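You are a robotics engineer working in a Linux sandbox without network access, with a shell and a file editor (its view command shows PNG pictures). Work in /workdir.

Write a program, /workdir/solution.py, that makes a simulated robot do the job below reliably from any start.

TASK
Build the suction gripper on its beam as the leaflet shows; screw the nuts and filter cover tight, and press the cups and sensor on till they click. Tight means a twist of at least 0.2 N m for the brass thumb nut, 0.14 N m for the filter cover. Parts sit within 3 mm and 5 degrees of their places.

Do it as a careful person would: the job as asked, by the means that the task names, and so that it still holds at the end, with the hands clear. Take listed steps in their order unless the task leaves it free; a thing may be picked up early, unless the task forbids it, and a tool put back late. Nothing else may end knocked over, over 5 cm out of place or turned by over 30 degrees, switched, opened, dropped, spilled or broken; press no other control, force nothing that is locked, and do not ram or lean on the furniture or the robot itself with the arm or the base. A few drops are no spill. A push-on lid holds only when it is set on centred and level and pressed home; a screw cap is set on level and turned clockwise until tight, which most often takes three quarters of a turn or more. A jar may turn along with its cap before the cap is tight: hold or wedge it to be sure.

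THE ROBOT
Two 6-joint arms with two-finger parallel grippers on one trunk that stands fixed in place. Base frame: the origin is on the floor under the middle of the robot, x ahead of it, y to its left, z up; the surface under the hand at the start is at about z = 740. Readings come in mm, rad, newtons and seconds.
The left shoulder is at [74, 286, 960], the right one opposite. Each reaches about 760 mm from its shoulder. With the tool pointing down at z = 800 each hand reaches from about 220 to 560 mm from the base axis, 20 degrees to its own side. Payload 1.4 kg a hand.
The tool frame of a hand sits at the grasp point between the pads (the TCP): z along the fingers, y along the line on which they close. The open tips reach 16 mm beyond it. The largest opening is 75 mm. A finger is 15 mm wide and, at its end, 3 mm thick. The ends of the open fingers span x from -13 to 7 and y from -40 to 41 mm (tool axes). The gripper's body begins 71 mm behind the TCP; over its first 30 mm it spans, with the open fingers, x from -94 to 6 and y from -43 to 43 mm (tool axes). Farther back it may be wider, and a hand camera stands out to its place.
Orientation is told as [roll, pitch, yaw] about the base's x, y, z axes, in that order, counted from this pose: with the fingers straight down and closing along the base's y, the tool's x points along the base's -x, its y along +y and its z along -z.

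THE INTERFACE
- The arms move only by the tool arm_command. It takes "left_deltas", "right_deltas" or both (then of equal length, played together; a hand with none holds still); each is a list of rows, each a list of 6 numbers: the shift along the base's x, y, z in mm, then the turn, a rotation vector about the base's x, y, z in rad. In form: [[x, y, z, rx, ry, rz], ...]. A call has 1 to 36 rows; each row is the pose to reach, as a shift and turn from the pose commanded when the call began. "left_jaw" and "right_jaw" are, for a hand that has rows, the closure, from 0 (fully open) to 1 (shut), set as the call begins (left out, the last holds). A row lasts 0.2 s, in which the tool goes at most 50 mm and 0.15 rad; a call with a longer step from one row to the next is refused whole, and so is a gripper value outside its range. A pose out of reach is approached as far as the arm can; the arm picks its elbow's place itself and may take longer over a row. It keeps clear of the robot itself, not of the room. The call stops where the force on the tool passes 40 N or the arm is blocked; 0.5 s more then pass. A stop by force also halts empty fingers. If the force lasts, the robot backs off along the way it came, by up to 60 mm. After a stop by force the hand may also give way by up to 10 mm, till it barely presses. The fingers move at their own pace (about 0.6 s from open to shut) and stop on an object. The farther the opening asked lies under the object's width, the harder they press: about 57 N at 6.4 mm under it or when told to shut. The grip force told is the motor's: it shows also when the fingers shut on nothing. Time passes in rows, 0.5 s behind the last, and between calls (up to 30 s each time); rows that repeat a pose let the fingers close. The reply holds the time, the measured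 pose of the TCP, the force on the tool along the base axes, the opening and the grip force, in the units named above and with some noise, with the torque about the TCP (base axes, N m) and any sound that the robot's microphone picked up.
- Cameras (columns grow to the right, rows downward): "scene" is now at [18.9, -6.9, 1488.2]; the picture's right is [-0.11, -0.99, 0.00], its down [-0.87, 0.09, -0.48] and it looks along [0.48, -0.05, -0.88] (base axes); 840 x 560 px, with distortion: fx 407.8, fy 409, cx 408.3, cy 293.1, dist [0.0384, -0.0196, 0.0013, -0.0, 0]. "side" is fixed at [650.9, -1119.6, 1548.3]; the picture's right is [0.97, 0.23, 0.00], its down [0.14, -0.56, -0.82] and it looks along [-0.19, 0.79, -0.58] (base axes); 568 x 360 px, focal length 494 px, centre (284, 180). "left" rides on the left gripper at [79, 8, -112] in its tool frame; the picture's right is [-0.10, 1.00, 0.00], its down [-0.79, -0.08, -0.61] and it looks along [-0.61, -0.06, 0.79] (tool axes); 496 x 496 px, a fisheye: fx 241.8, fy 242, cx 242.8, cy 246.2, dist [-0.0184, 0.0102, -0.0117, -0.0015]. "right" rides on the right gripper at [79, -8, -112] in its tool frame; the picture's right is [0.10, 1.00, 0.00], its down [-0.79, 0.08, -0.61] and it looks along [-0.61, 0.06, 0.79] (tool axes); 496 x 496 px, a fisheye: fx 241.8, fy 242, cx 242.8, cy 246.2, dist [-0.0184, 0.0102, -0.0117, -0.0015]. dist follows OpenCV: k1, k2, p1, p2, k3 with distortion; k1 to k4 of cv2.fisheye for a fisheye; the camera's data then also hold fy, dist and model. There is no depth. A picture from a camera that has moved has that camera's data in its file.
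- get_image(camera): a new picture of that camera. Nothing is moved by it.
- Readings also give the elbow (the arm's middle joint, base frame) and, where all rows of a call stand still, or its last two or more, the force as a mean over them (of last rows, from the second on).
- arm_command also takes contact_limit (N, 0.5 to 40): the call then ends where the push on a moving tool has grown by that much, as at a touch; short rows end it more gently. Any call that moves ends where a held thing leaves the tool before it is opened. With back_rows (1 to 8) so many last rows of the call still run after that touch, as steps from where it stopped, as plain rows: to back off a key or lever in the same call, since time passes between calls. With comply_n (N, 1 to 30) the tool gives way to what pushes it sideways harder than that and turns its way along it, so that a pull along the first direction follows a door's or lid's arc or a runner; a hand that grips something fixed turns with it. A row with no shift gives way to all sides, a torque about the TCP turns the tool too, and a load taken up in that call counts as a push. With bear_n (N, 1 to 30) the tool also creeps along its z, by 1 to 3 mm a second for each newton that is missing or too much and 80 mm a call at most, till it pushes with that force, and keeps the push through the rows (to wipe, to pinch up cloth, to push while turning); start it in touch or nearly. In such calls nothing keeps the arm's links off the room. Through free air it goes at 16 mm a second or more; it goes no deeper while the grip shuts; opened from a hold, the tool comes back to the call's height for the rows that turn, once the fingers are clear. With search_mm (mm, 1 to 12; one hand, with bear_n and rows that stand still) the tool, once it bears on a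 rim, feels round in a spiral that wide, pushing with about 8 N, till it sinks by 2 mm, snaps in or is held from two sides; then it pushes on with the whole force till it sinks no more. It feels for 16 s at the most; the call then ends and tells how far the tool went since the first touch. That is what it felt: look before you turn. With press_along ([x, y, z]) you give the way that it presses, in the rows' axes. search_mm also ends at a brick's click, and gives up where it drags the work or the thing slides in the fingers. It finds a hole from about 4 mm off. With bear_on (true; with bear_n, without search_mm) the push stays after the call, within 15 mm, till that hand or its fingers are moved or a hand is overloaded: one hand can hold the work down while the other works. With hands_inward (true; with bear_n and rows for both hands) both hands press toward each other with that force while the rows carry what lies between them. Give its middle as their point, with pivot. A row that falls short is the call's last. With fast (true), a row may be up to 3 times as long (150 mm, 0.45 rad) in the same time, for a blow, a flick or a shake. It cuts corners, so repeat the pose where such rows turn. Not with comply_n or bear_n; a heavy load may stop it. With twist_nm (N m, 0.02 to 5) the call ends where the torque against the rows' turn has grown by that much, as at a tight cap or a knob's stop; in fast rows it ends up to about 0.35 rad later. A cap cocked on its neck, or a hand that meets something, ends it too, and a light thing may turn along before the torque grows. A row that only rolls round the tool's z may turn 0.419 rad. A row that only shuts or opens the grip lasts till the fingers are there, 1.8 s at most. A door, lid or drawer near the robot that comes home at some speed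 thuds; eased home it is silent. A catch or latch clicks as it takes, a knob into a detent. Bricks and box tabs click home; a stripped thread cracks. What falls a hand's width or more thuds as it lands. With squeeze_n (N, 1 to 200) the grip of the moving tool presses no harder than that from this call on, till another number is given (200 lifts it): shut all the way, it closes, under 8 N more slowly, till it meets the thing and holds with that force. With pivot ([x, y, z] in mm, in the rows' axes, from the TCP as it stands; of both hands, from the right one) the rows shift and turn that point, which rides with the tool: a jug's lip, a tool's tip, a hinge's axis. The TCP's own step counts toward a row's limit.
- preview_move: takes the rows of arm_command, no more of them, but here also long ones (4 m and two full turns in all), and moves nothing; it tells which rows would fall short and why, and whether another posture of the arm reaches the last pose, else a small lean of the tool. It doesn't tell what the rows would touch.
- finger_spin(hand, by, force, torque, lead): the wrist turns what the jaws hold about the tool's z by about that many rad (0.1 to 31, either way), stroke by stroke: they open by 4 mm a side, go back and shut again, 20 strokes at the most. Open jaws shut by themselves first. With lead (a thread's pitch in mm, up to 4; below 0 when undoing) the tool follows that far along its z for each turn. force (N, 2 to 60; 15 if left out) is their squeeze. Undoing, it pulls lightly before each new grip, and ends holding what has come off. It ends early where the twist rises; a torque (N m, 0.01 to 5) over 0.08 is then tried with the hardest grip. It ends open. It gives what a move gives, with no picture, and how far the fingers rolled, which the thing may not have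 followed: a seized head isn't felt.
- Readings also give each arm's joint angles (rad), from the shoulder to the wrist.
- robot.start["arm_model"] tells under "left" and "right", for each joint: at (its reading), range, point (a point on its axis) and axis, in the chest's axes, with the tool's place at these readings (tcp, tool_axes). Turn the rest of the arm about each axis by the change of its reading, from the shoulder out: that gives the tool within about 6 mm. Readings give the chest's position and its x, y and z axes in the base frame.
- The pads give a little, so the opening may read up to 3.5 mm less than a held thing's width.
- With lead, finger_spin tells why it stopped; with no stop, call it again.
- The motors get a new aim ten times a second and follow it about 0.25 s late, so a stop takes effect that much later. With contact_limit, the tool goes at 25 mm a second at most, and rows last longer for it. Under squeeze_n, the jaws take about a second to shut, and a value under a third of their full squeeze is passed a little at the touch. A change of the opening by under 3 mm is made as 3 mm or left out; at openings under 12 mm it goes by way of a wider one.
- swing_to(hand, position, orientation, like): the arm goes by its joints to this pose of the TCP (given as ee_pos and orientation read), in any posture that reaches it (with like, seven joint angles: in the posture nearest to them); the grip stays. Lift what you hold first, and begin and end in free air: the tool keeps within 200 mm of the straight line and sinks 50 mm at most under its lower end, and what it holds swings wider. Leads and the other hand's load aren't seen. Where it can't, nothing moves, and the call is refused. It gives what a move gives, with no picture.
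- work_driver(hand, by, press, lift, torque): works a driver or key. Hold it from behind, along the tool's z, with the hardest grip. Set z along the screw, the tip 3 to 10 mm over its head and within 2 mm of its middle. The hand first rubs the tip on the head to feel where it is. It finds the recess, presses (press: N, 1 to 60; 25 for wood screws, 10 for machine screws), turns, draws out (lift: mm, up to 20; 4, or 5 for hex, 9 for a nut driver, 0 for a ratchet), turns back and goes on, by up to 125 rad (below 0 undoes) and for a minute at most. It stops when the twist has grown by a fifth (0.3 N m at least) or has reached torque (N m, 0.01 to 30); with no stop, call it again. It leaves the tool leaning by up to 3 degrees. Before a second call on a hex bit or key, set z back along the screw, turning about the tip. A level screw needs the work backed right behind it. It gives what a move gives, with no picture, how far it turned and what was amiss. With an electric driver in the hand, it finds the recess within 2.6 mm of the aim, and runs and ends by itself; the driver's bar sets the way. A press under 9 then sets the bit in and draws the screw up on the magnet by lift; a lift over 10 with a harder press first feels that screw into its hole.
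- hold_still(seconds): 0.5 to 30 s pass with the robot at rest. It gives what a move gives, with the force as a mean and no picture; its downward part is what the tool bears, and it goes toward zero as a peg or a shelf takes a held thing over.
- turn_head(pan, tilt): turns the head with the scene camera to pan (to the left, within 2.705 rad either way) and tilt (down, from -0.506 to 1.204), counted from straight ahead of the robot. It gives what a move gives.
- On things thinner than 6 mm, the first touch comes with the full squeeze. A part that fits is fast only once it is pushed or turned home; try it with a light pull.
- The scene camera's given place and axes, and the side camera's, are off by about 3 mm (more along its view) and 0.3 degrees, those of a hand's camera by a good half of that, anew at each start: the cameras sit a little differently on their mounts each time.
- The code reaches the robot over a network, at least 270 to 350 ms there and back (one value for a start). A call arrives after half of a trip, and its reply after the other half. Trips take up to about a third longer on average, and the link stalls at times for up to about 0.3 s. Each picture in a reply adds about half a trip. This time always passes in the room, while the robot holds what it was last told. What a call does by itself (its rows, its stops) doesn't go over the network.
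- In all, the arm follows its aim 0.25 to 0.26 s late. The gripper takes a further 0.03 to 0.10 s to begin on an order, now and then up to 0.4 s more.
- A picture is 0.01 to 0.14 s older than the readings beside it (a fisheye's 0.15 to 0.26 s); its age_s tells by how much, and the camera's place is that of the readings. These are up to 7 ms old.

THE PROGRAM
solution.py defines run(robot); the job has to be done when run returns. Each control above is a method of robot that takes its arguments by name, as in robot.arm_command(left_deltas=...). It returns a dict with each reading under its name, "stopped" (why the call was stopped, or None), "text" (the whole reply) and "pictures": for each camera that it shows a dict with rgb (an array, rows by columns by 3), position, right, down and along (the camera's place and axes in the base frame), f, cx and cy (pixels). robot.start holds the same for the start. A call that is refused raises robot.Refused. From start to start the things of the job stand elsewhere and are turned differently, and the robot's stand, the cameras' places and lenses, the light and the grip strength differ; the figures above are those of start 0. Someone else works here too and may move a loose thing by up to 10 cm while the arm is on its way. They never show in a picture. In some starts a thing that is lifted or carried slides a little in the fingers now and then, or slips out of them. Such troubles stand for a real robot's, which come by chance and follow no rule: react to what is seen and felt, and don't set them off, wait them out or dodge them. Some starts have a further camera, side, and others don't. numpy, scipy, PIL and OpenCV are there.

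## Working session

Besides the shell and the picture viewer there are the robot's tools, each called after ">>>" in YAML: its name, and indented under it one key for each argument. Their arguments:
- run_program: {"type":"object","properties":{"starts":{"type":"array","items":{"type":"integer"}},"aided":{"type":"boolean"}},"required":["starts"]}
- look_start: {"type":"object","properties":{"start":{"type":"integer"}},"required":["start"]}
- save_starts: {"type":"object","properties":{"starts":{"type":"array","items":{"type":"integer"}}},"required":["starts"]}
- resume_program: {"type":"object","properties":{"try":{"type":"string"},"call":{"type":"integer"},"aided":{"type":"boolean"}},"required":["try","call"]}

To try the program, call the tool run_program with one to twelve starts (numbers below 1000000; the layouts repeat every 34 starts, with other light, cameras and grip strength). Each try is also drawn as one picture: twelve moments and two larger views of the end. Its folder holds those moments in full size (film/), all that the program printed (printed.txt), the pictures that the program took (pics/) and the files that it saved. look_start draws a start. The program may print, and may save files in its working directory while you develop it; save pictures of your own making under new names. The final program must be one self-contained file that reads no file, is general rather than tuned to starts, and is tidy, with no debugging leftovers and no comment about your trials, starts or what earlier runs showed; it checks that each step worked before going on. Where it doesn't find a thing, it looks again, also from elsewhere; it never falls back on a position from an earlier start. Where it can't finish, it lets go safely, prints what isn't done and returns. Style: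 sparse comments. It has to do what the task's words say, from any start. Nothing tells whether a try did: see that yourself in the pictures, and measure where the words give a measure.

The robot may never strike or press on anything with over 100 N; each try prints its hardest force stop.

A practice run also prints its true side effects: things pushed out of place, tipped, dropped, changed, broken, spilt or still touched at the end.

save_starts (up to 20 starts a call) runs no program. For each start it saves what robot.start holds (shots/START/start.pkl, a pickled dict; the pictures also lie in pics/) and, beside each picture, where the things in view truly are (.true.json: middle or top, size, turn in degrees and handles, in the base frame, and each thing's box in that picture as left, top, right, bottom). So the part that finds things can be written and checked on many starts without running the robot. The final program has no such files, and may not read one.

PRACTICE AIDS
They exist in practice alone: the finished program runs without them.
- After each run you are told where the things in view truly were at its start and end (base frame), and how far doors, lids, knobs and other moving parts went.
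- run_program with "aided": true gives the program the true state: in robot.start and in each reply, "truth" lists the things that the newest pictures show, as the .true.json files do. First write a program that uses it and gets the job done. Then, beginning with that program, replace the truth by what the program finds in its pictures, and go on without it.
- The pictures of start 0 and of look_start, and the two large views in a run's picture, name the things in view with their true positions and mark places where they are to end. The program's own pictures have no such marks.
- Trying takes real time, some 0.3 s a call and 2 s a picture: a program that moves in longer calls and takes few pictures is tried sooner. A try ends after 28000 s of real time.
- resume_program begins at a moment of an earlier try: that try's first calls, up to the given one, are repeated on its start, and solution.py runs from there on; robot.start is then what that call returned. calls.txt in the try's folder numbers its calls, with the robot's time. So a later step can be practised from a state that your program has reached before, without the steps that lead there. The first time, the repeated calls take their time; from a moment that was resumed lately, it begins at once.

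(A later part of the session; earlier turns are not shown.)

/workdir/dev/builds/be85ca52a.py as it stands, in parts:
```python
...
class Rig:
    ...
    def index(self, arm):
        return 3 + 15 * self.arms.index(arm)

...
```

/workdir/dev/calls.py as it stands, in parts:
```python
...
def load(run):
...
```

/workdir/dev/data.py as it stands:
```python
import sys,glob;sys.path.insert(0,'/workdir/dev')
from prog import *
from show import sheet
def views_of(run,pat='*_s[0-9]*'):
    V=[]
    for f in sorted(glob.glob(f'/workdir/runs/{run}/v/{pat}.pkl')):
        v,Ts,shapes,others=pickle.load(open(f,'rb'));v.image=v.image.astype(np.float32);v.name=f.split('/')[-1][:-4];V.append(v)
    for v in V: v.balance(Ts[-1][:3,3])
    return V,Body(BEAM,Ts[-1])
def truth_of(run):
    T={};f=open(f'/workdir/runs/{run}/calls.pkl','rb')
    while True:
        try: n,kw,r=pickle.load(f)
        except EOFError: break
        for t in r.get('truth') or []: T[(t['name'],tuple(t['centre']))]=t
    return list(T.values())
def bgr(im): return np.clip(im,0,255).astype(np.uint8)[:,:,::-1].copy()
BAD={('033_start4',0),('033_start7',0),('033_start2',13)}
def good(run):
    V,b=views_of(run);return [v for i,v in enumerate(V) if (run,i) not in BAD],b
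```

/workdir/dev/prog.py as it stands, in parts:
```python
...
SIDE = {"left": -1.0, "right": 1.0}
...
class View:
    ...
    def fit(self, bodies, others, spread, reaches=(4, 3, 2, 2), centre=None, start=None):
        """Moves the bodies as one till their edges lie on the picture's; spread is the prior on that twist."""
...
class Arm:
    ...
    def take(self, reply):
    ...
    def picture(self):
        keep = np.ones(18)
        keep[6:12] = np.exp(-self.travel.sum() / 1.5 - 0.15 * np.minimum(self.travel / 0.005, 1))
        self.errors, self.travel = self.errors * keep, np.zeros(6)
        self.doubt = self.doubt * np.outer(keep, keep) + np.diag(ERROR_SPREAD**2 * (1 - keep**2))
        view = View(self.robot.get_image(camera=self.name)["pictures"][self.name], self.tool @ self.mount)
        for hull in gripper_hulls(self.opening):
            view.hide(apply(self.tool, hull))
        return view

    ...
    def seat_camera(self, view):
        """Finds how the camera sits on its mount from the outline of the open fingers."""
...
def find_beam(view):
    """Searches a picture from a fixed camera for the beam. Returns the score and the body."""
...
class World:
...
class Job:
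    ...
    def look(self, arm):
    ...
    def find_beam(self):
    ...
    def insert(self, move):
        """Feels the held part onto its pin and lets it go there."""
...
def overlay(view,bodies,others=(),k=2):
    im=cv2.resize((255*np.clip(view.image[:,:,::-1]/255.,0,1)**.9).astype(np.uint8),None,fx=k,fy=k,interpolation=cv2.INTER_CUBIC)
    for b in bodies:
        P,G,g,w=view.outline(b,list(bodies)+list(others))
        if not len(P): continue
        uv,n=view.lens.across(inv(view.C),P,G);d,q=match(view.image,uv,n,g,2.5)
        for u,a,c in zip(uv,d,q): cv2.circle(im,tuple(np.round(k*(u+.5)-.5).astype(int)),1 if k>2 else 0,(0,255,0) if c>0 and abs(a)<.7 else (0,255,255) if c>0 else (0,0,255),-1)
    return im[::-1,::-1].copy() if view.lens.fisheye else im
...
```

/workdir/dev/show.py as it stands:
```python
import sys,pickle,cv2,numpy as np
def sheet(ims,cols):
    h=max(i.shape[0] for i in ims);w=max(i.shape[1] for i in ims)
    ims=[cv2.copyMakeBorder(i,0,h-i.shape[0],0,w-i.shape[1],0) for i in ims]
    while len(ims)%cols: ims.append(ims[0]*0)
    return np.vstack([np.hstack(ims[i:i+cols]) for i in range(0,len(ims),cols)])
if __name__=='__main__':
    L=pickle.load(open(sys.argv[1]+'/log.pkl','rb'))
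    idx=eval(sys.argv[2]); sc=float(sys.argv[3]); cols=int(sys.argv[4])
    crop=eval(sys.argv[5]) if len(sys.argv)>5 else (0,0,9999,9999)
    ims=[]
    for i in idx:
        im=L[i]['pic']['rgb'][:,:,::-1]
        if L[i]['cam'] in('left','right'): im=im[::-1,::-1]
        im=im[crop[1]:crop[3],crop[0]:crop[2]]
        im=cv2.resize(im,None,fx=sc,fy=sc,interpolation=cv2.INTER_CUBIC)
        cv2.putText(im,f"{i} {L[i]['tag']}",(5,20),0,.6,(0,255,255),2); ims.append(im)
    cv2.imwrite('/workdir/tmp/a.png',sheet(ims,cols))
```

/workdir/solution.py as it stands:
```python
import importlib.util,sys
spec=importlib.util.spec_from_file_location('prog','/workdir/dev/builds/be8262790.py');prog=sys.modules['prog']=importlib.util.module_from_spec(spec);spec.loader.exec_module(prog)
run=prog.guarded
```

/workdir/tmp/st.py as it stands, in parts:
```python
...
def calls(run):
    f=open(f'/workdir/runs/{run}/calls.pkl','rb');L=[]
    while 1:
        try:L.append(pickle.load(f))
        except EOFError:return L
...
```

View /workdir/tmp/a.png

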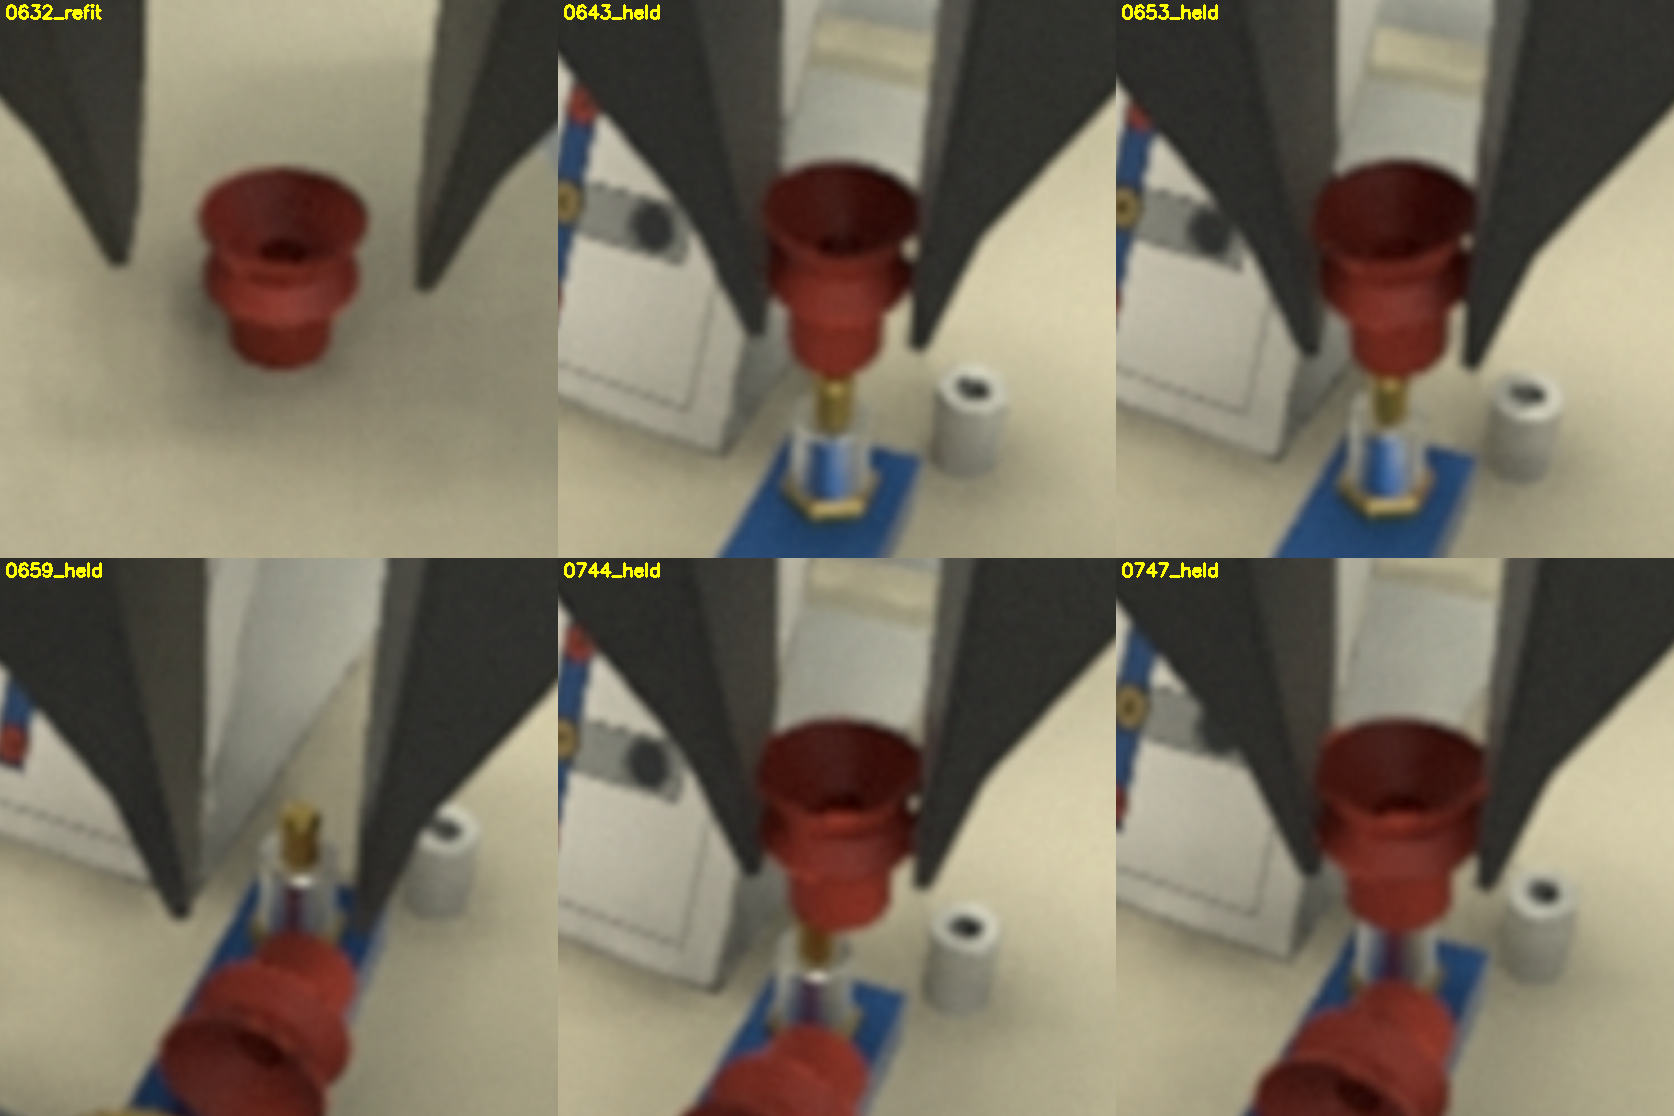

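```bash
cd /workdir; grep -v look runs/028_start0/log.txt | cut -c1-170 | tail -32; cat dev/calls.py; cat > tmp/g1.py <<'E'
import sys;sys.path.insert(0,'/workdir/dev')
from calls import load
import numpy as np
for run in ['034_start0','034_start7','034_start10','034_start8']:
    C=load(run);last={}
    out=[]
    for i,(name,kw,r) in enumerate(C):
        for h in('left','right'):
            if h+'_opening' not in r: continue
            o=r[h+'_opening']
            if h+'_jaw' in kw and h in last:
                cmd=75*(1-kw[h+'_jaw'])
                if 5<cmd<70 and abs(cmd-last[h])>2.5: out.append((h[0],last[h],cmd,o,r[h+'_grip_force'],i))
            last[h]=o
    A=np.array([x[1:] for x in out])
    for h in 'lr':
      H=np.array([x[0]==h for x in out])
      for nm,m in(('close',A[:,1]<A[:,0]),('open',A[:,1]>A[:,0])):
        m=m&H
        if m.sum(): e=A[m,2]-A[m,1];print(run,h,nm,m.sum(),'err mean %.2f sd %.2f min %.1f max %.1f'%(e.mean(),e.std(),e.min(),e.max()))
    print([(x[0],x[1],round(x[2],1),x[3],x[4]) for x in out if x[2]<x[1]][:30])
E
python3 tmp/g1.py
```

```text
 248  609.6 == 2
 248  609.6 hover [ 2.84 -0.03  9.12] tilt [ 0.08 -0.33] F [-2.12 -0.03 -0.3 ] 12.9
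 249  611.6  dip [ 4.22 -0.02  7.59] tilt [ 0.03 -0.31] F [-6.24  0.4   3.49] 12.9
 250  611.6 on left 0.66 [-0.1  -0.12 -0.08  0.03 -0.08 -0.12]
 250  611.6 [([553.0, 115.0, 833.0], 1, 132.0, [821.0, 844.0])] [([494.0, 115.0, 799.0], 1, -88.0, [774.0, 823.0])]
 251  616.2  twirl [ 1.37 -0.22  7.4 ] tilt [-0.02 -0.32] F [5.12 0.28 1.7 ] 12.9
 255  623.3 == 1
 255  623.3 hover [1.23 0.   9.82] tilt [ 0.2 -0.5] F [ 1.19  0.54 -0.7 ] 12.9
 256  625.3  dip [0.41 0.05 7.58] tilt [ 0.49 -0.62] F [-4.01  0.12  3.47] 12.9
 257  625.3 on left 0.73 [ 0.3  -0.44  0.72 -0.09 -0.12 -0.01]
 257  625.3 [([550.0, 116.0, 833.0], 2, 132.0, [821.0, 845.0])] [([493.0, 115.0, 798.0], 0, -88.0, [775.0, 822.0])]
 258  629.9  twirl [ 1.15 -0.47  7.44] tilt [-0.19 -0.27] F [4.93 0.21 3.3 ] 12.8
 261  635.4 == 0
 261  635.4 hover [0.33 0.04 8.86] tilt [0.37 0.08] F [-1.22 -0.45  1.2 ] 12.8
 262  637.5  dip [0.98 0.05 7.72] tilt [0.38 0.07] F [-6.01  0.23  3.72] 12.8
 263  637.5 on left 0.7 [ 0.24  0.36  0.32 -0.05 -0.05  0.26]
 263  637.5 [([550.0, 117.0, 833.0], 1, 133.0, [821.0, 845.0])] [([493.0, 115.0, 799.0], 0, -88.0, [775.0, 823.0])]
 264  642.1  twirl [-0.2   1.12  6.32] tilt [-0.32 -0.27] F [4.17 0.25 2.5 ] 12.8
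 267  647.4 == -1
 267  647.4 hover [-0.64 -0.07 10.21] tilt [-0.13 -0.04] F [0.73 0.91 0.3 ] 12.8
 268  649.5  dip [-0.06  0.04  7.63] tilt [-0.02 -0.12] F [-6.21  0.08  3.38] 12.8
 269  649.5 on left 0.7 [-0.26 -0.63  0.02  0.02 -0.05 -0.24]
 269  649.5 [([548.0, 116.0, 833.0], 1, 131.0, [821.0, 844.0])] [([494.0, 115.0, 799.0], 1, -88.0, [774.0, 823.0])]
 270  654.1  twirl [-1.13 -0.35  6.47] tilt [-0.11 -0.21] F [5.53 1.18 3.  ] 12.8
 276  663.9 == -2
 276  663.9 hover [-1.08  0.04  9.7 ] tilt [-0.1  -0.34] F [ 0.71  0.69 -0.1 ] 12.8
 277  666.0  dip [-1.31  0.04  7.73] tilt [ 0.07 -0.4 ] F [-4.62  0.22  3.48] 12.8
 278  666.0 on left 0.73 [ 0.76 -0.01  0.85 -0.07 -0.2   0.06]
 278  666.0 [([549.0, 117.0, 833.0], 1, 131.0, [821.0, 845.0])] [([493.0, 115.0, 799.0], 0, -88.0, [775.0, 822.0])]
 279  670.6  twirl [-0.19  0.38  7.43] tilt [-0.58 -0.17] F [5.32 0.89 3.3 ] 12.8
 281  672.7 end left 0.74 [-0.11  0.22  0.24 -0.04  0.05  0.18]
 281  672.7    held cup 0.34 81 [-0.23 -0.21 -0.15 -0.34  0.33  0.  ] at [547.48 120.91 827.65]
"""calls.py RUN -> RUN/lite.pkl (calls without pictures)"""
import sys,pickle,os
def load(run):
    p=f'/workdir/runs/{run}/lite.pkl'
    if os.path.exists(p): return pickle.load(open(p,'rb'))
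    f=open(f'/workdir/runs/{run}/calls.pkl','rb');out=[]
    while True:
        try: n,kw,r=pickle.load(f)
        except EOFError: break
        r.pop('pictures',None);out.append((n,kw,r))
    pickle.dump(out,open(p,'wb'));return out
034_start0 l close 11 err mean 0.12 sd 0.57 min -0.4 max 1.3
034_start0 l open 56 err mean 0.13 sd 0.29 min -0.5 max 0.5
034_start0 r close 6 err mean -0.30 sd 0.57 min -1.5 max 0.1
034_start0 r open 50 err mean 0.11 sd 0.27 min -0.5 max 0.4
[('l', 75.0, 38.0, 38.1, 0.0), ('r', 75.0, 38.0, 38.1, 0.0), ('l', 41.7, 38.0, 37.6, 0.1), ('l', 38.1, 34.5, 34.2, 0.0), ('r', 38.8, 20.5, 19.0, 3.3), ('r', 75.0, 38.8, 38.9, 0.0), ('r', 38.9, 20.5, 20.2, 1.4), ('l', 75.0, 38.8, 40.0, 0.0), ('l', 40.0, 20.5, 20.2, 1.2), ('l', 75.0, 38.8, 38.9, 0.0), ('l', 38.9, 20.5, 20.2, 0.9), ('r', 75.0, 38.8, 38.9, 0.0), ('r', 38.9, 20.5, 20.2, 1.3), ('l', 75.0, 38.8, 38.9, 0.1), ('l', 38.9, 20.5, 21.8, 9.4), ('l', 75.0, 38.8, 38.9, 0.1), ('l', 38.9, 20.5, 20.2, 53.1)]
034_start7 l close 10 err mean -0.01 sd 0.55 min -1.6 max 0.3
034_start7 l open 3 err mean 0.27 sd 0.19 min 0.0 max 0.4
034_start7 r close 2 err mean 0.10 sd 0.00 min 0.1 max 0.1
034_start7 r open 2 err mean 0.40 sd 0.00 min 0.4 max 0.4
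[('l', 75.0, 42.8, 43.1, 0.1), ('l', 75.0, 42.8, 43.1, 0.0), ('l', 75.0, 42.8, 43.1, 0.0), ('l', 75.0, 42.8, 43.1, 0.2), ('l', 75.0, 42.8, 43.1, 0.0), ('r', 75.0, 38.0, 38.1, 0.0), ('r', 75.0, 38.0, 38.1, 0.2), ('l', 75.0, 38.0, 38.1, 0.1), ('l', 74.7, 38.8, 38.8, 0.2), ('l', 38.8, 20.5, 18.9, 3.1), ('l', 75.0, 38.0, 37.8, 0.1), ('l', 75.0, 38.0, 38.1, 0.1)]
034_start10 l close 1 err mean 0.00 sd 0.00 min 0.0 max 0.0
034_start10 l open 51 err mean 0.08 sd 0.26 min -0.5 max 0.3
034_start10 r close 3 err mean -0.03 sd 0.05 min -0.1 max 0.0
034_start10 r open 27 err mean 0.10 sd 0.25 min -0.4 max 0.4
[('r', 75.0, 38.0, 38.0, 0.0), ('r', 39.2, 20.5, 20.4, 0.7), ('r', 75.0, 38.0, 38.0, 0.3), ('l', 75.0, 38.0, 38.0, 0.0)]
034_start8 l close 3 err mean 0.13 sd 0.12 min -0.0 max 0.3
034_start8 l open 22 err mean 0.23 sd 0.14 min -0.1 max 0.3
[('l', 75.0, 38.0, 38.1, 0.0), ('l', 33.9, 26.6, 26.9, 0.1), ('l', 74.5, 19.6, 19.6, 0.1)]
```

```bash
cd /workdir; grep -E "press|force " runs/034_start0/log.txt | cut -c1-150 | sed -n 13,75p; grep -n -B14 -A3 snap runs/031_start0/log.txt | cut -c1-170
```

```text
 771 2096.8 pressed False 0.32 [([549.0, -161.0, 827.0], 0, 89.0, [815.0, 838.0])]
 779 2115.6 press cup right [15. 20.]
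 791 2136.2   force 6 [-0.54  0.01 22.71] [-1.73 -0.35  2.57]
 792 2137.7   force 9 [-1.13 -0.01 22.14] [0.28 0.29 5.53]
 793 2139.1   force 12 [-0.95 -0.   20.75] [ 0.4  -0.44  7.57]
 794 2140.6   force 15 [ 0.96  0.05 16.79] [1.38 0.28 9.21]
 795 2142.0   force 18 [ 0.35  0.03 14.33] [ 0.95  0.16 12.04]
 796 2143.4   force 21 [ 0.13  0.03 13.35] [ 1.12  0.08 14.51]
 797 2144.9   force 24 [ 0.12  0.1  12.4 ] [-0.37  0.27 18.04]
 798 2146.3   force 27 [-0.73  0.08 10.16] [-0.8   0.46 21.31]
 799 2147.8   force 30 [-1.33  0.06  7.82] [-2.17  0.49 24.21]
 800 2149.3   force 33 [-2.6   0.21  3.44] [-0.05  0.12 25.48]
 801 2150.6   force 36 [ 4.57  0.41 14.93] [ 0.19  0.49 26.88]
 805 2157.2 pressed False 0.62 [([548.0, -161.0, 827.0], 0, 88.0, [815.0, 838.0])]
 813 2175.5 press cup right [15. 20.]
 822 2192.8 press cup right [15. 20.]
 829 2203.8   force 6 [ 1.76  0.77 24.46] [-0.51 -0.07  0.96]
 830 2205.2   force 9 [ 0.93  0.74 22.9 ] [-0.94 -0.3   3.65]
 831 2206.7   force 12 [ 0.92  1.11 22.91] [0.59 0.39 6.31]
 832 2208.2   force 15 [ 2.31  1.15 19.3 ] [ 0.6  -0.16  8.28]
 833 2209.7   force 18 [ 3.42  1.18 17.8 ] [ 1.95  0.36 10.19]
 834 2211.1   force 21 [ 4.73  1.21 15.14] [ 1.12  0.43 14.9 ]
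 835 2212.6   force 24 [ 4.73  1.21 15.14] [ 1.09  0.24 16.06]
 836 2214.0   force 27 [ 3.39  1.18 12.29] [ 2.41  0.25 18.54]
 837 2215.5   force 30 [ 3.89  1.19 11.42] [ 0.87  0.47 21.52]
 838 2216.9   force 33 [3.89 1.55 9.52] [ 2.77  0.88 23.95]
 839 2218.4   force 36 [2.62 1.52 4.13] [ 3.22  0.8  24.84]
 843 2224.7 pressed False 0.86 [([549.0, -161.0, 827.0], 0, 77.0, [815.0, 838.0])]
 851 2243.3 press cup right [15. 20.]
 859 2258.5   force 6 [-1.    0.34 23.38] [0.7  0.04 3.26]
 860 2259.9   force 9 [-1.84  0.31 21.83] [ 1.03 -0.04  5.4 ]
 861 2261.4   force 12 [-1.34  0.33 19.27] [ 1.8  -0.22  8.11]
 862 2262.8   force 15 [-1.7   0.32 16.6 ] [ 2.14 -0.54  8.66]
 863 2264.3   force 18 [-2.3   0.3  16.03] [ 2.02 -0.27 11.79]
 864 2265.7   force 21 [-2.86  0.28 14.77] [ 1.7   0.49 14.74]
 865 2267.2   force 24 [-4.57  0.23 12.62] [ 1.44 -0.21 18.61]
 869 2272.9 pressed True -0.52 [([549.0, -161.0, 825.0], 0, 79.0, [814.0, 837.0])]
 955 2441.8 press cup left [-22.5  20. ]
 964 2456.5   force 6 [-4.35 -0.15  9.55] [-2.04 -0.53  3.8 ]
 965 2458.0   force 9 [-4.63 -0.16  8.53] [-1.03 -0.1   5.82]
 966 2459.4   force 12 [-5.27  0.53  4.39] [-3.03  0.1   7.63]
 967 2460.9   force 15 [-5.56  0.52  3.37] [-1.72  0.23 10.52]
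 968 2462.3   force 18 [-6.35  0.48  3.06] [-3.93 -0.72 13.77]
 969 2463.8   force 21 [-6.62  0.65  3.03] [-1.   -0.46 16.86]
 970 2465.2   force 24 [-7.3   0.61  1.63] [-1.72 -0.38 20.41]
 971 2466.7   force 27 [-9.33  0.51  0.2 ] [-0.97 -0.07 23.91]
 972 2468.1   force 30 [-10.77   0.8   -2.86] [ 0.4  -0.58 25.19]
 973 2469.5   force 33 [-5.12  1.09  3.27] [-0.05  0.42 28.31]
 977 2475.7 pressed False None []
1347 3246.1    ! stopped=stopped in row 7 (left hand): the force on the tool passed its limit at 48 N (the readings are from after the stop); the comm
1347 3246.1 TROUBLE Trouble('the left arm was stopped: stopped in row 7 (left hand): the force on the tool passed its limit at 48 N (the readings are 
1351 3253.1    ! stopped=stopped in row 6 (left hand): the force on the tool passed its limit at 50 N (the readings are from after the stop); the comm
1351 3253.1 TROUBLE Trouble('the left arm was stopped: stopped in row 6 (left hand): the force on the tool passed its limit at 50 N (the readings are 
1355 3260.1    ! stopped=stopped in row 6 (left hand): the force on the tool passed its limit at 49 N (the readings are from after the stop); the comm
1355 3260.1 TROUBLE Trouble('the left arm was stopped: stopped in row 6 (left hand): the force on the tool passed its limit at 49 N (the readings are 
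1359 3267.0    ! stopped=stopped in row 6 (left hand): the force on the tool passed its limit at 49 N (the readings are from after the stop); the comm
1359 3267.0 TROUBLE Trouble('the left arm was stopped: stopped in row 6 (left hand): the force on the tool passed its limit at 49 N (the readings are 
1363 3274.0    ! stopped=stopped in row 7 (left hand): the force on the tool passed its limit at 48 N (the readings are from after the stop); the comm
1363 3274.0 TROUBLE Trouble('the left arm was stopped: stopped in row 7 (left hand): the force on the tool passed its limit at 48 N (the readings are 
1367 3281.1    ! stopped=stopped in row 7 (left hand): the force on the tool passed its limit at 49 N (the readings are from after the stop); the comm
1367 3281.1 TROUBLE Trouble('the left arm was stopped: stopped in row 7 (left hand): the force on the tool passed its limit at 49 N (the readings are 
1371 3288.0    ! stopped=stopped in row 6 (left hand): the force on the tool passed its limit at 48 N (the readings are from after the stop); the comm
1371 3288.0 TROUBLE Trouble('the left arm was stopped: stopped in row 6 (left hand): the force on the tool passed its limit at 48 N (the readings are 
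4- 263  626.8 on left 0.66 [ 1.14 -0.4   1.15 -0.11 -0.34  0.01]
5- 263  626.8 [([551.0, 116.0, 826.0], 7, 127.0, [813.0, 840.0])] [([494.0, 115.0, 799.0], 1, -88.0, [774.0, 823.0])]
6- 264  628.9 press 9 [ 2.41  1.06 20.92] F [-0.49  0.18  5.35] 0.2
7- 265  628.9 on left 0.64 [-0.18 -0.42 -0.15 -0.   -0.03 -0.07]
8- 265  628.9 [([551.0, 117.0, 826.0], 6, 127.0, [813.0, 839.0])] [([494.0, 115.0, 799.0], 1, -88.0, [774.0, 824.0])]
9- 266  630.9 press 12 [ 1.88  0.55 18.29] F [-2.76  0.55  8.21] 0.2
10- 267  630.9 on left 0.51 [ 0.34 -0.25  0.26 -0.03 -0.11 -0.04]
11- 267  630.9 [([553.0, 116.0, 824.0], 3, 127.0, [812.0, 836.0])] [([495.0, 115.0, 799.0], 4, -88.0, [771.0, 827.0])]
12- 268  632.9 press 15 [ 2.46  0.43 17.97] F [-1.13 -0.16 11.4 ] 0.2
13- 269  632.9 on left 0.53 [ 0.08 -0.12  0.04 -0.01 -0.04 -0.02]
14- 269  632.9 [([553.0, 116.0, 823.0], 4, 127.0, [811.0, 836.0])] [([495.0, 115.0, 799.0], 4, -88.0, [771.0, 827.0])]
15- 270  634.9 press 18 [ 1.75  0.34 16.81] F [-1.46 -0.3  14.18] 0.2
16- 271  634.9 on left 0.53 [ 0.57 -0.2   0.39 -0.05 -0.16 -0.01]
17- 271  634.9 [([553.0, 117.0, 823.0], 4, 127.0, [811.0, 835.0])] [([495.0, 115.0, 799.0], 4, -88.0, [771.0, 827.0])]
18: 272  636.9    ! heard=snap
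19- 272  636.9 press 21 [ 1.67  0.35 15.71] F [-0.05  0.64 17.33] 0.2
20- 273  636.9 on left 0.53 [ 0.72 -0.15  0.79 -0.05 -0.2   0.01]
21- 273  636.9 [([553.0, 117.0, 823.0], 4, 127.0, [810.0, 835.0])] [([495.0, 115.0, 799.0], 4, -88.0, [771.0, 827.0])]
```

```bash
cd /workdir; for r in runs/033_start{1,11,16,2,4,7} runs/034_start{7,0,10,8}; do echo "== $r $(du -sh $r/calls.pkl | cut -f1)"; grep -E "look|beam" $r/log.txt | head -19 | awk '{printf "%s%s ", substr($4,1,1), $5} END {print ""}'; done; head -40 runs/034_start7/log.txt | cut -c1-150; cat tmp/w1.py | head -40
```

```text
== runs/033_start1 15M
0[593.55 
== runs/033_start11 15M
0[494.26 
== runs/033_start16 15M
0[641.15 
== runs/033_start2 15M
0[596.84 
== runs/033_start4 15M
0[546.12 
== runs/033_start7 15M
0[537.57 
== runs/034_start7 357M
0[537.57 r0.6 r0.77 r0.0 r0.0 r0.53 r0.59 r0.0 r0.55 r0.48 r0.0 l0.82 l0.75 l0.83 l0.78 l0.79 l0.82 l0.8 l0.81 
== runs/034_start0 267M
0[493.33 r0.84 r0.73 r0.86 r0.82 r0.83 r0.79 r0.8 l0.84 l0.8 l0.85 l0.78 l0.79 l0.84 l0.79 l0.85 l0.84 l0.84 l0.83 
== runs/034_start10 83M
0[445.38 r0.89 r0.66 r0.87 r0.85 r0.86 r0.82 r0.83 l0.86 l0.6 l0.85 l0.84 l0.75 l0.82 l0.82 r0.65 r0.64 r0.84 r0.84 
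== runs/034_start8 56M
0[591.47 r0.87 r0.83 r0.78 r0.8 r0.83 r0.81 r0.62 l0.0 l0.0 l0.89 l0.81 l0.79 l0.85 l0.75 l0.78 l0.81 l0.8 l0.79 
   0    0.0 beam 0.81 [537.57 -24.1  740.  ]
   0    0.0 seat left 0.88
   0    0.0 seat right 0.97
   3    6.8 look right 0.6 [-1.69 -6.09  5.79 -0.51 -0.96 -0.06]
   5   13.2 look right 0.77 [0.52 2.33 1.38 0.59 0.21 0.22]
   7   17.3 look right 0.0 [ 0.  0.  0. -0.  0.  0.]
   9   21.4 look right 0.0 [ 0.  0.  0.  0. -0.  0.]
  11   27.0 look right 0.53 [-3.83  0.6  -1.98  0.08 -0.05 -0.27]
  13   30.5 look right 0.59 [0.   4.47 1.05 0.15 0.27 0.05]
  15   34.5 look right 0.0 [ 0.  0.  0. -0. -0.  0.]
  17   38.1 look right 0.55 [-1.01 -0.83 -0.7   0.12  0.3  -0.07]
  19   42.1 look right 0.48 [-0.48 -0.06  0.11  0.01 -0.28  0.2 ]
  21   45.5 look right 0.0 [ 0.  0.  0. -0. -0. -0.]
  24   53.3 look left 0.82 [-2.97 -5.13  9.16  1.29  2.14  2.33]
  26   56.5 look left 0.75 [ 1.68  2.84 -0.71 -0.25 -0.18 -0.08]
  28   60.4 look left 0.83 [-1.44 -0.99 -1.54 -0.44 -0.25 -0.08]
  30   64.4 look left 0.78 [-1.23  0.92  0.45  0.21 -0.18  0.26]
  32   69.8 look left 0.79 [-0.73 -0.78 -0.53 -0.21  0.09 -0.08]
  34   73.3 look left 0.82 [-0.27  0.4  -0.07  0.07 -0.09  0.12]
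  36   77.1 look left 0.8 [-0.68 -1.24 -0.96 -0.22 -0.13 -0.12]
  36   77.1 leaflet 0.585365 [675.  10. 740.]
  36   77.1   blob ['cross arm'] [432.5 247.5] 0.89 0.67 ('cross arm', array([431. , 246. , 763.5]), 0)
  36   77.1   blob ['cross arm'] [335.  182.5] 0.89 0.62 ('cross arm', array([332.4, 186.1, 763.5]), 0)
  36   77.1   blob ['cross arm'] [405.   57.5] 0.89 0.67 ('cross arm', array([403.4,  56.1, 763.5]), 0)
  36   77.1   blob ['cross arm'] [317.5  22.5] 0.87 0.4 ('cross arm', array([317.1,  26.4, 763.5]), 0)
  36   77.1   blob ['nut', 'sensor'] [442.82 -82.22] 0.89 0.48 ('sensor', array([443.4, -78.1, 749. ]), 90)
  36   77.1   blob ['nut', 'sensor'] [343.58 352.12] 0.88 0.69 ('nut', array([343.2, 353.2, 747.1]), 0)
  36   77.1   blob ['nut', 'sensor'] [634.52 336.34] 0.88 0.56 ('nut', array([636.7, 337. , 747.1]), 0)
  36   77.1   blob ['nut', 'sensor'] [282.57 339.1 ] 0.88 0.58 ('nut', array([280. , 340.4, 747.1]), 0)
  36   77.1   blob ['nut', 'sensor'] [340.   302.32] 0.85 0.8 ('nut', array([339.9, 303. , 747.1]), 0)
  36   77.1   blob ['cup'] [454.7   86.74] 0.88 0.83 ('cup', array([453.3,  87.5, 751.5]), 0)
  36   77.1   blob ['cup'] [451.93 -14.46] 0.83 0.43 ('cup', array([451.5, -15.3, 751.5]), 0)
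  36   77.1   blob ['cup'] [ 497.27 -114.49] 0.8 0.39 ('cup', array([ 495.9, -112.8,  751.5]), 0)
  36   77.1   blob ['cup'] [ 295.88 -105.85] 0.79 0.32 ('cup', array([ 298.7, -109.7,  751.5]), 180)
  36   77.1   blob ['cup'] [618.58 -21.16] 0.76 0.3 ('cup', array([617.5, -18.1, 751.5]), 0)
  36   77.1   blob ['cup'] [ 606.17 -213.42] 0.75 0.22 ('cup', array([ 606.7, -206.1,  751.5]), 0)
  36   77.1   blob ['cup'] [ 367.57 -308.27] 0.7 0.32 ('cup', array([ 367.3, -301.2,  751.5]), 0)
  36   77.1   blob ['cup'] [ 411.51 -396.64] 0.66 0.52 ('cup', array([ 412.3, -396.8,  751.5]), 0)
  36   77.1   blob ['cover', 'filter'] [ 450.81 -269.9 ] 0.7 0.25 ('cover', array([ 446.7, -265. ,  757.7]), 0)
  36   77.1   blob ['cover', 'filter'] [ 841.8 -179.3] 0.68 0.29 ('filter', array([ 844. , -177.9,  751.1]), 0)
import sys;sys.path.insert(0,'/workdir/dev')
from data import *
ims=[]
for s in eval(sys.argv[1]):
    run=f'033_start{s}';V,beam=good(run);w=World(beam);t=time.time();w.map_table(V);t1=time.time()
    print(s,'leaflet',[(b.p-beam.p,np.degrees(yaw_of(b.T))) for b in w.leaflet],'plates',[(b.p[:2]-beam.p[:2],round(np.degrees(yaw_of(b.T)))) for b in w.plates],GRID[w.top].min(0)-beam.p[:2],GRID[w.top].max(0)-beam.p[:2])
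    w.search(V);print('time',t1-t,time.time()-t1,{k:w.missing(k) for k in NEEDED})
    T=truth_of(run);E=[]
    for p in w.loose:
        t=min(T,key=lambda t:norm(t['centre'][:2]-p.centre[:2]));e=p.centre-t['centre']
        if norm(e)<25:
            E.append(e)
            if abs(np.degrees(tilt_of(p.T))-t['tilt'])>3: print('TILT',p.kind,t['tilt'],np.degrees(tilt_of(p.T)))
    print('err',np.mean(E,0),np.abs(E-np.mean(E,0)).max(0),len(E))
    pickle.dump(w,open(f'/workdir/tmp/world{s}.pkl','wb'))
```

```bash
cd /workdir; cat > dev/replay.py <<'E'
"""replay(run, n) yields (call index, arm, reply) for each hand picture of a recorded run"""
import sys;sys.path.insert(0,'/workdir/dev')
from prog import *
class Stub:
    def __init__(s,start): s.start=start;s.next=None
    def get_image(s,camera): return s.next
def records(run):
    f=open(f'/workdir/runs/{run}/calls.pkl','rb')
    while True:
        try: yield pickle.load(f)
        except EOFError: return
def replay(run,n):
    it=records(run);start=next(it)[2];robot=Stub(start);job=Job(robot)
    score,beam=find_beam(View(start['pictures']['scene']));job.world=World(beam)
    for a in job.arms:
        s,seat=a.seat_camera(View(start['pictures'][a.name]));a.seat=seat if s>.35 else a.seat
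    def gen():
        for i,(name,kw,r) in enumerate(it,1):
            if i>n: return
            for a in job.arms:
                if a.name+'_deltas' in kw: a.take(r)
            if name=='get_image' and kw['camera'] in SIDE:
                robot.next=r;yield i,job.arms[list(SIDE).index(kw['camera'])],r
    return job,gen()
E
python3 build.py; cat > tmp/r1.py <<'E'
import sys;sys.path.insert(0,'/workdir/dev')
from replay import *
import prog;prog.note=lambda *a:None
for run in sys.argv[1:]:
    job,g=replay(run,38);out=[];t=time.time()
    for i,a,r in g:
        v=job.look(a);f=v.fit([job.world.beam],[],[.1]*3+[1e-4]*3,(2,),v.eye);out.append(f'{a.name[0]}{v.score:.2f}/{f.count:.0f}')
    print(run,' '.join(out),round(time.time()-t,1))
    for a in job.arms: print('    ',np.degrees(a.errors[:6]),a.base)
E
python3 tmp/r1.py 033_start{1,11,16,2,4,7} 034_start{7,0,10,8}
```

```text
033_start1 r0.85/434 r0.59/296 r0.85/416 r0.82/528 r0.84/591 r0.83/492 r0.85/753 l0.88/411 l0.84/308 l0.86/355 l0.86/443 l0.77/500 l0.79/374 l0.80/728 1.0
     [ 0.2   0.04 -0.78  1.49 -0.15 -3.1 ] [1.4  7.85 0.83]
     [-0.06  0.82 -1.23  4.97  0.03 -3.98] [13.35  5.42  0.89]
033_start11 r0.86/482 r0.84/283 r0.85/296 r0.84/528 r0.82/593 r0.83/506 r0.83/753 l0.87/435 l0.62/301 l0.87/282 l0.80/444 l0.79/498 l0.83/393 l0.81/721 0.9
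     [-0.23 -0.02 -0.15  1.16 -1.99  0.32] [5.57 4.09 1.07]
     [-1.08  0.51 -0.62  3.26 -1.85  2.24] [ 6.73 -3.92  0.65]
033_start16 r0.90/541 r0.84/324 r0.87/445 r0.85/529 r0.86/590 r0.83/426 r0.84/738 l0.89/503 l0.82/330 l0.86/365 l0.85/449 l0.84/492 l0.74/319 l0.83/693 1.3
     [ 0.65  0.12 -0.88  2.42  2.19 -0.4 ] [4.24 5.28 1.12]
     [ 0.7  -0.18 -1.01 -0.65  1.38 -3.58] [-8.14  7.05  0.84]
033_start2 r0.88/503 r0.85/306 r0.85/400 r0.83/527 r0.82/591 r0.84/486 r0.84/740 l0.88/522 l0.80/325 l0.86/378 l0.70/447 l0.84/494 l0.82/335 l0.00/719 6.0
     [ 0.39 -0.03 -1.22 -2.25 -0.7   4.77] [-11.56   2.29   0.63]
     [-0.18  0.02 -1.14 -0.64  0.3   0.77] [-5.62 -4.54  1.17]
033_start4 r0.62/516 r0.59/272 r0.71/324 r0.52/512 r0.58/566 r0.53/470 r0.60/737 l0.87/460 l0.68/303 l0.85/336 l0.83/443 l0.81/502 l0.85/393 l0.85/745 5.1
     [ 0.04 -0.01 -0.52  0.96 -0.12 -0.56] [4.11 5.99 0.87]
     [-0.66 -0.41 -0.33 -0.93 -0.45  2.71] [ -6.25 -10.06   0.32]
033_start7 r0.60/485 r0.76/280 r0.50/345 r0.60/533 r0.56/528 r0.74/494 r0.00/749 l0.82/448 l0.76/296 l0.79/326 l0.79/444 l0.78/503 l0.83/391 l0.79/740 4.0
     [-0.18  0.4  -0.88  2.12  0.17  1.97] [-1.94 -1.26  1.7 ]
     [-0.03 -1.14  0.08 -0.05  0.23 -0.18] [-5.87 -1.55 -0.09]
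034_start7 r0.60/484 r0.77/279 r0.00/339 r0.00/546 r0.53/539 r0.59/509 r0.00/751 r0.55/331 r0.48/534 r0.00/751 l0.82/447 l0.75/296 l0.83/328 l0.78/456 l0.79/433 l0.82/386 l0.80/719 l0.80/532 4.0
     [-0.08  0.52 -1.21  2.44  0.33  2.12] [-1.78 -0.75  1.14]
     [-0.68 -1.57  0.56  0.32  0.35 -0.74] [-2.    2.2  -0.28]
034_start0 r0.84/487 r0.73/277 r0.86/270 r0.82/534 r0.83/540 r0.79/506 r0.80/748 l0.84/472 l0.80/300 l0.85/333 l0.78/453 l0.79/438 l0.84/392 l0.79/720 l0.85/389 l0.83/357 0.9
     [ 0.32  0.06 -0.85 -0.69  2.15 -0.33] [-7.76 -0.25  1.03]
     [-0.33  0.3  -0.73  2.02 -1.17  5.19] [ 3.89 -2.56  0.73]
034_start10 r0.89/489 r0.66/284 r0.87/296 r0.85/560 r0.86/540 r0.82/507 r0.83/753 l0.86/435 l0.60/299 l0.85/282 l0.84/452 l0.75/425 l0.82/394 l0.82/718 r0.65/296 r0.64/282 0.8
     [-0.86  0.36 -0.33  2.61 -1.98 -1.1 ] [8.24 2.1  0.7 ]
     [ 0.3   0.04 -0.15  1.33  0.51  1.46] [ 5.09 -1.01  0.84]
034_start8 r0.87/494 r0.83/294 r0.78/415 r0.80/547 r0.83/544 r0.81/484 r0.62/707 l0.00/480 l0.00/309 l0.89/359 l0.81/448 l0.79/446 l0.85/366 l0.75/719 l0.78/479 l0.81/328 l0.76/465 l0.69/393 6.9
     [-0.8  -0.5  -0.18 -1.39 -2.23 -0.81] [-11.45   8.27   1.7 ]
     [ 0.28 -0.13 -0.62  0.32  1.13 -1.43] [-1.78  6.06  0.67]
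```

```bash
cd /workdir; cat > tmp/r2.py <<'E'
import sys;sys.path.insert(0,'/workdir/dev')
from replay import *
from show import sheet
import prog;prog.note=lambda *a:None
ims=[]
for run,ks in eval(sys.argv[1]):
    job,g=replay(run,38)
    for k,(i,a,r) in enumerate(g):
        v=job.look(a)
        if k in ks:
            im=overlay(v,[job.world.beam],[],1.5);cv2.putText(im,f'{run} {k} {v.score:.2f}',(5,18),0,.6,(0,255,255),2);ims.append(im)
        if k>=max(ks): break
cv2.imwrite('/workdir/tmp/a.png',sheet(ims,3))
E
python3 tmp/r2.py "[('033_start4',[0,3]),('033_start2',[13]),('034_start8',[6,7]),('034_start10',[8])]"
```

```text
(no output)
```

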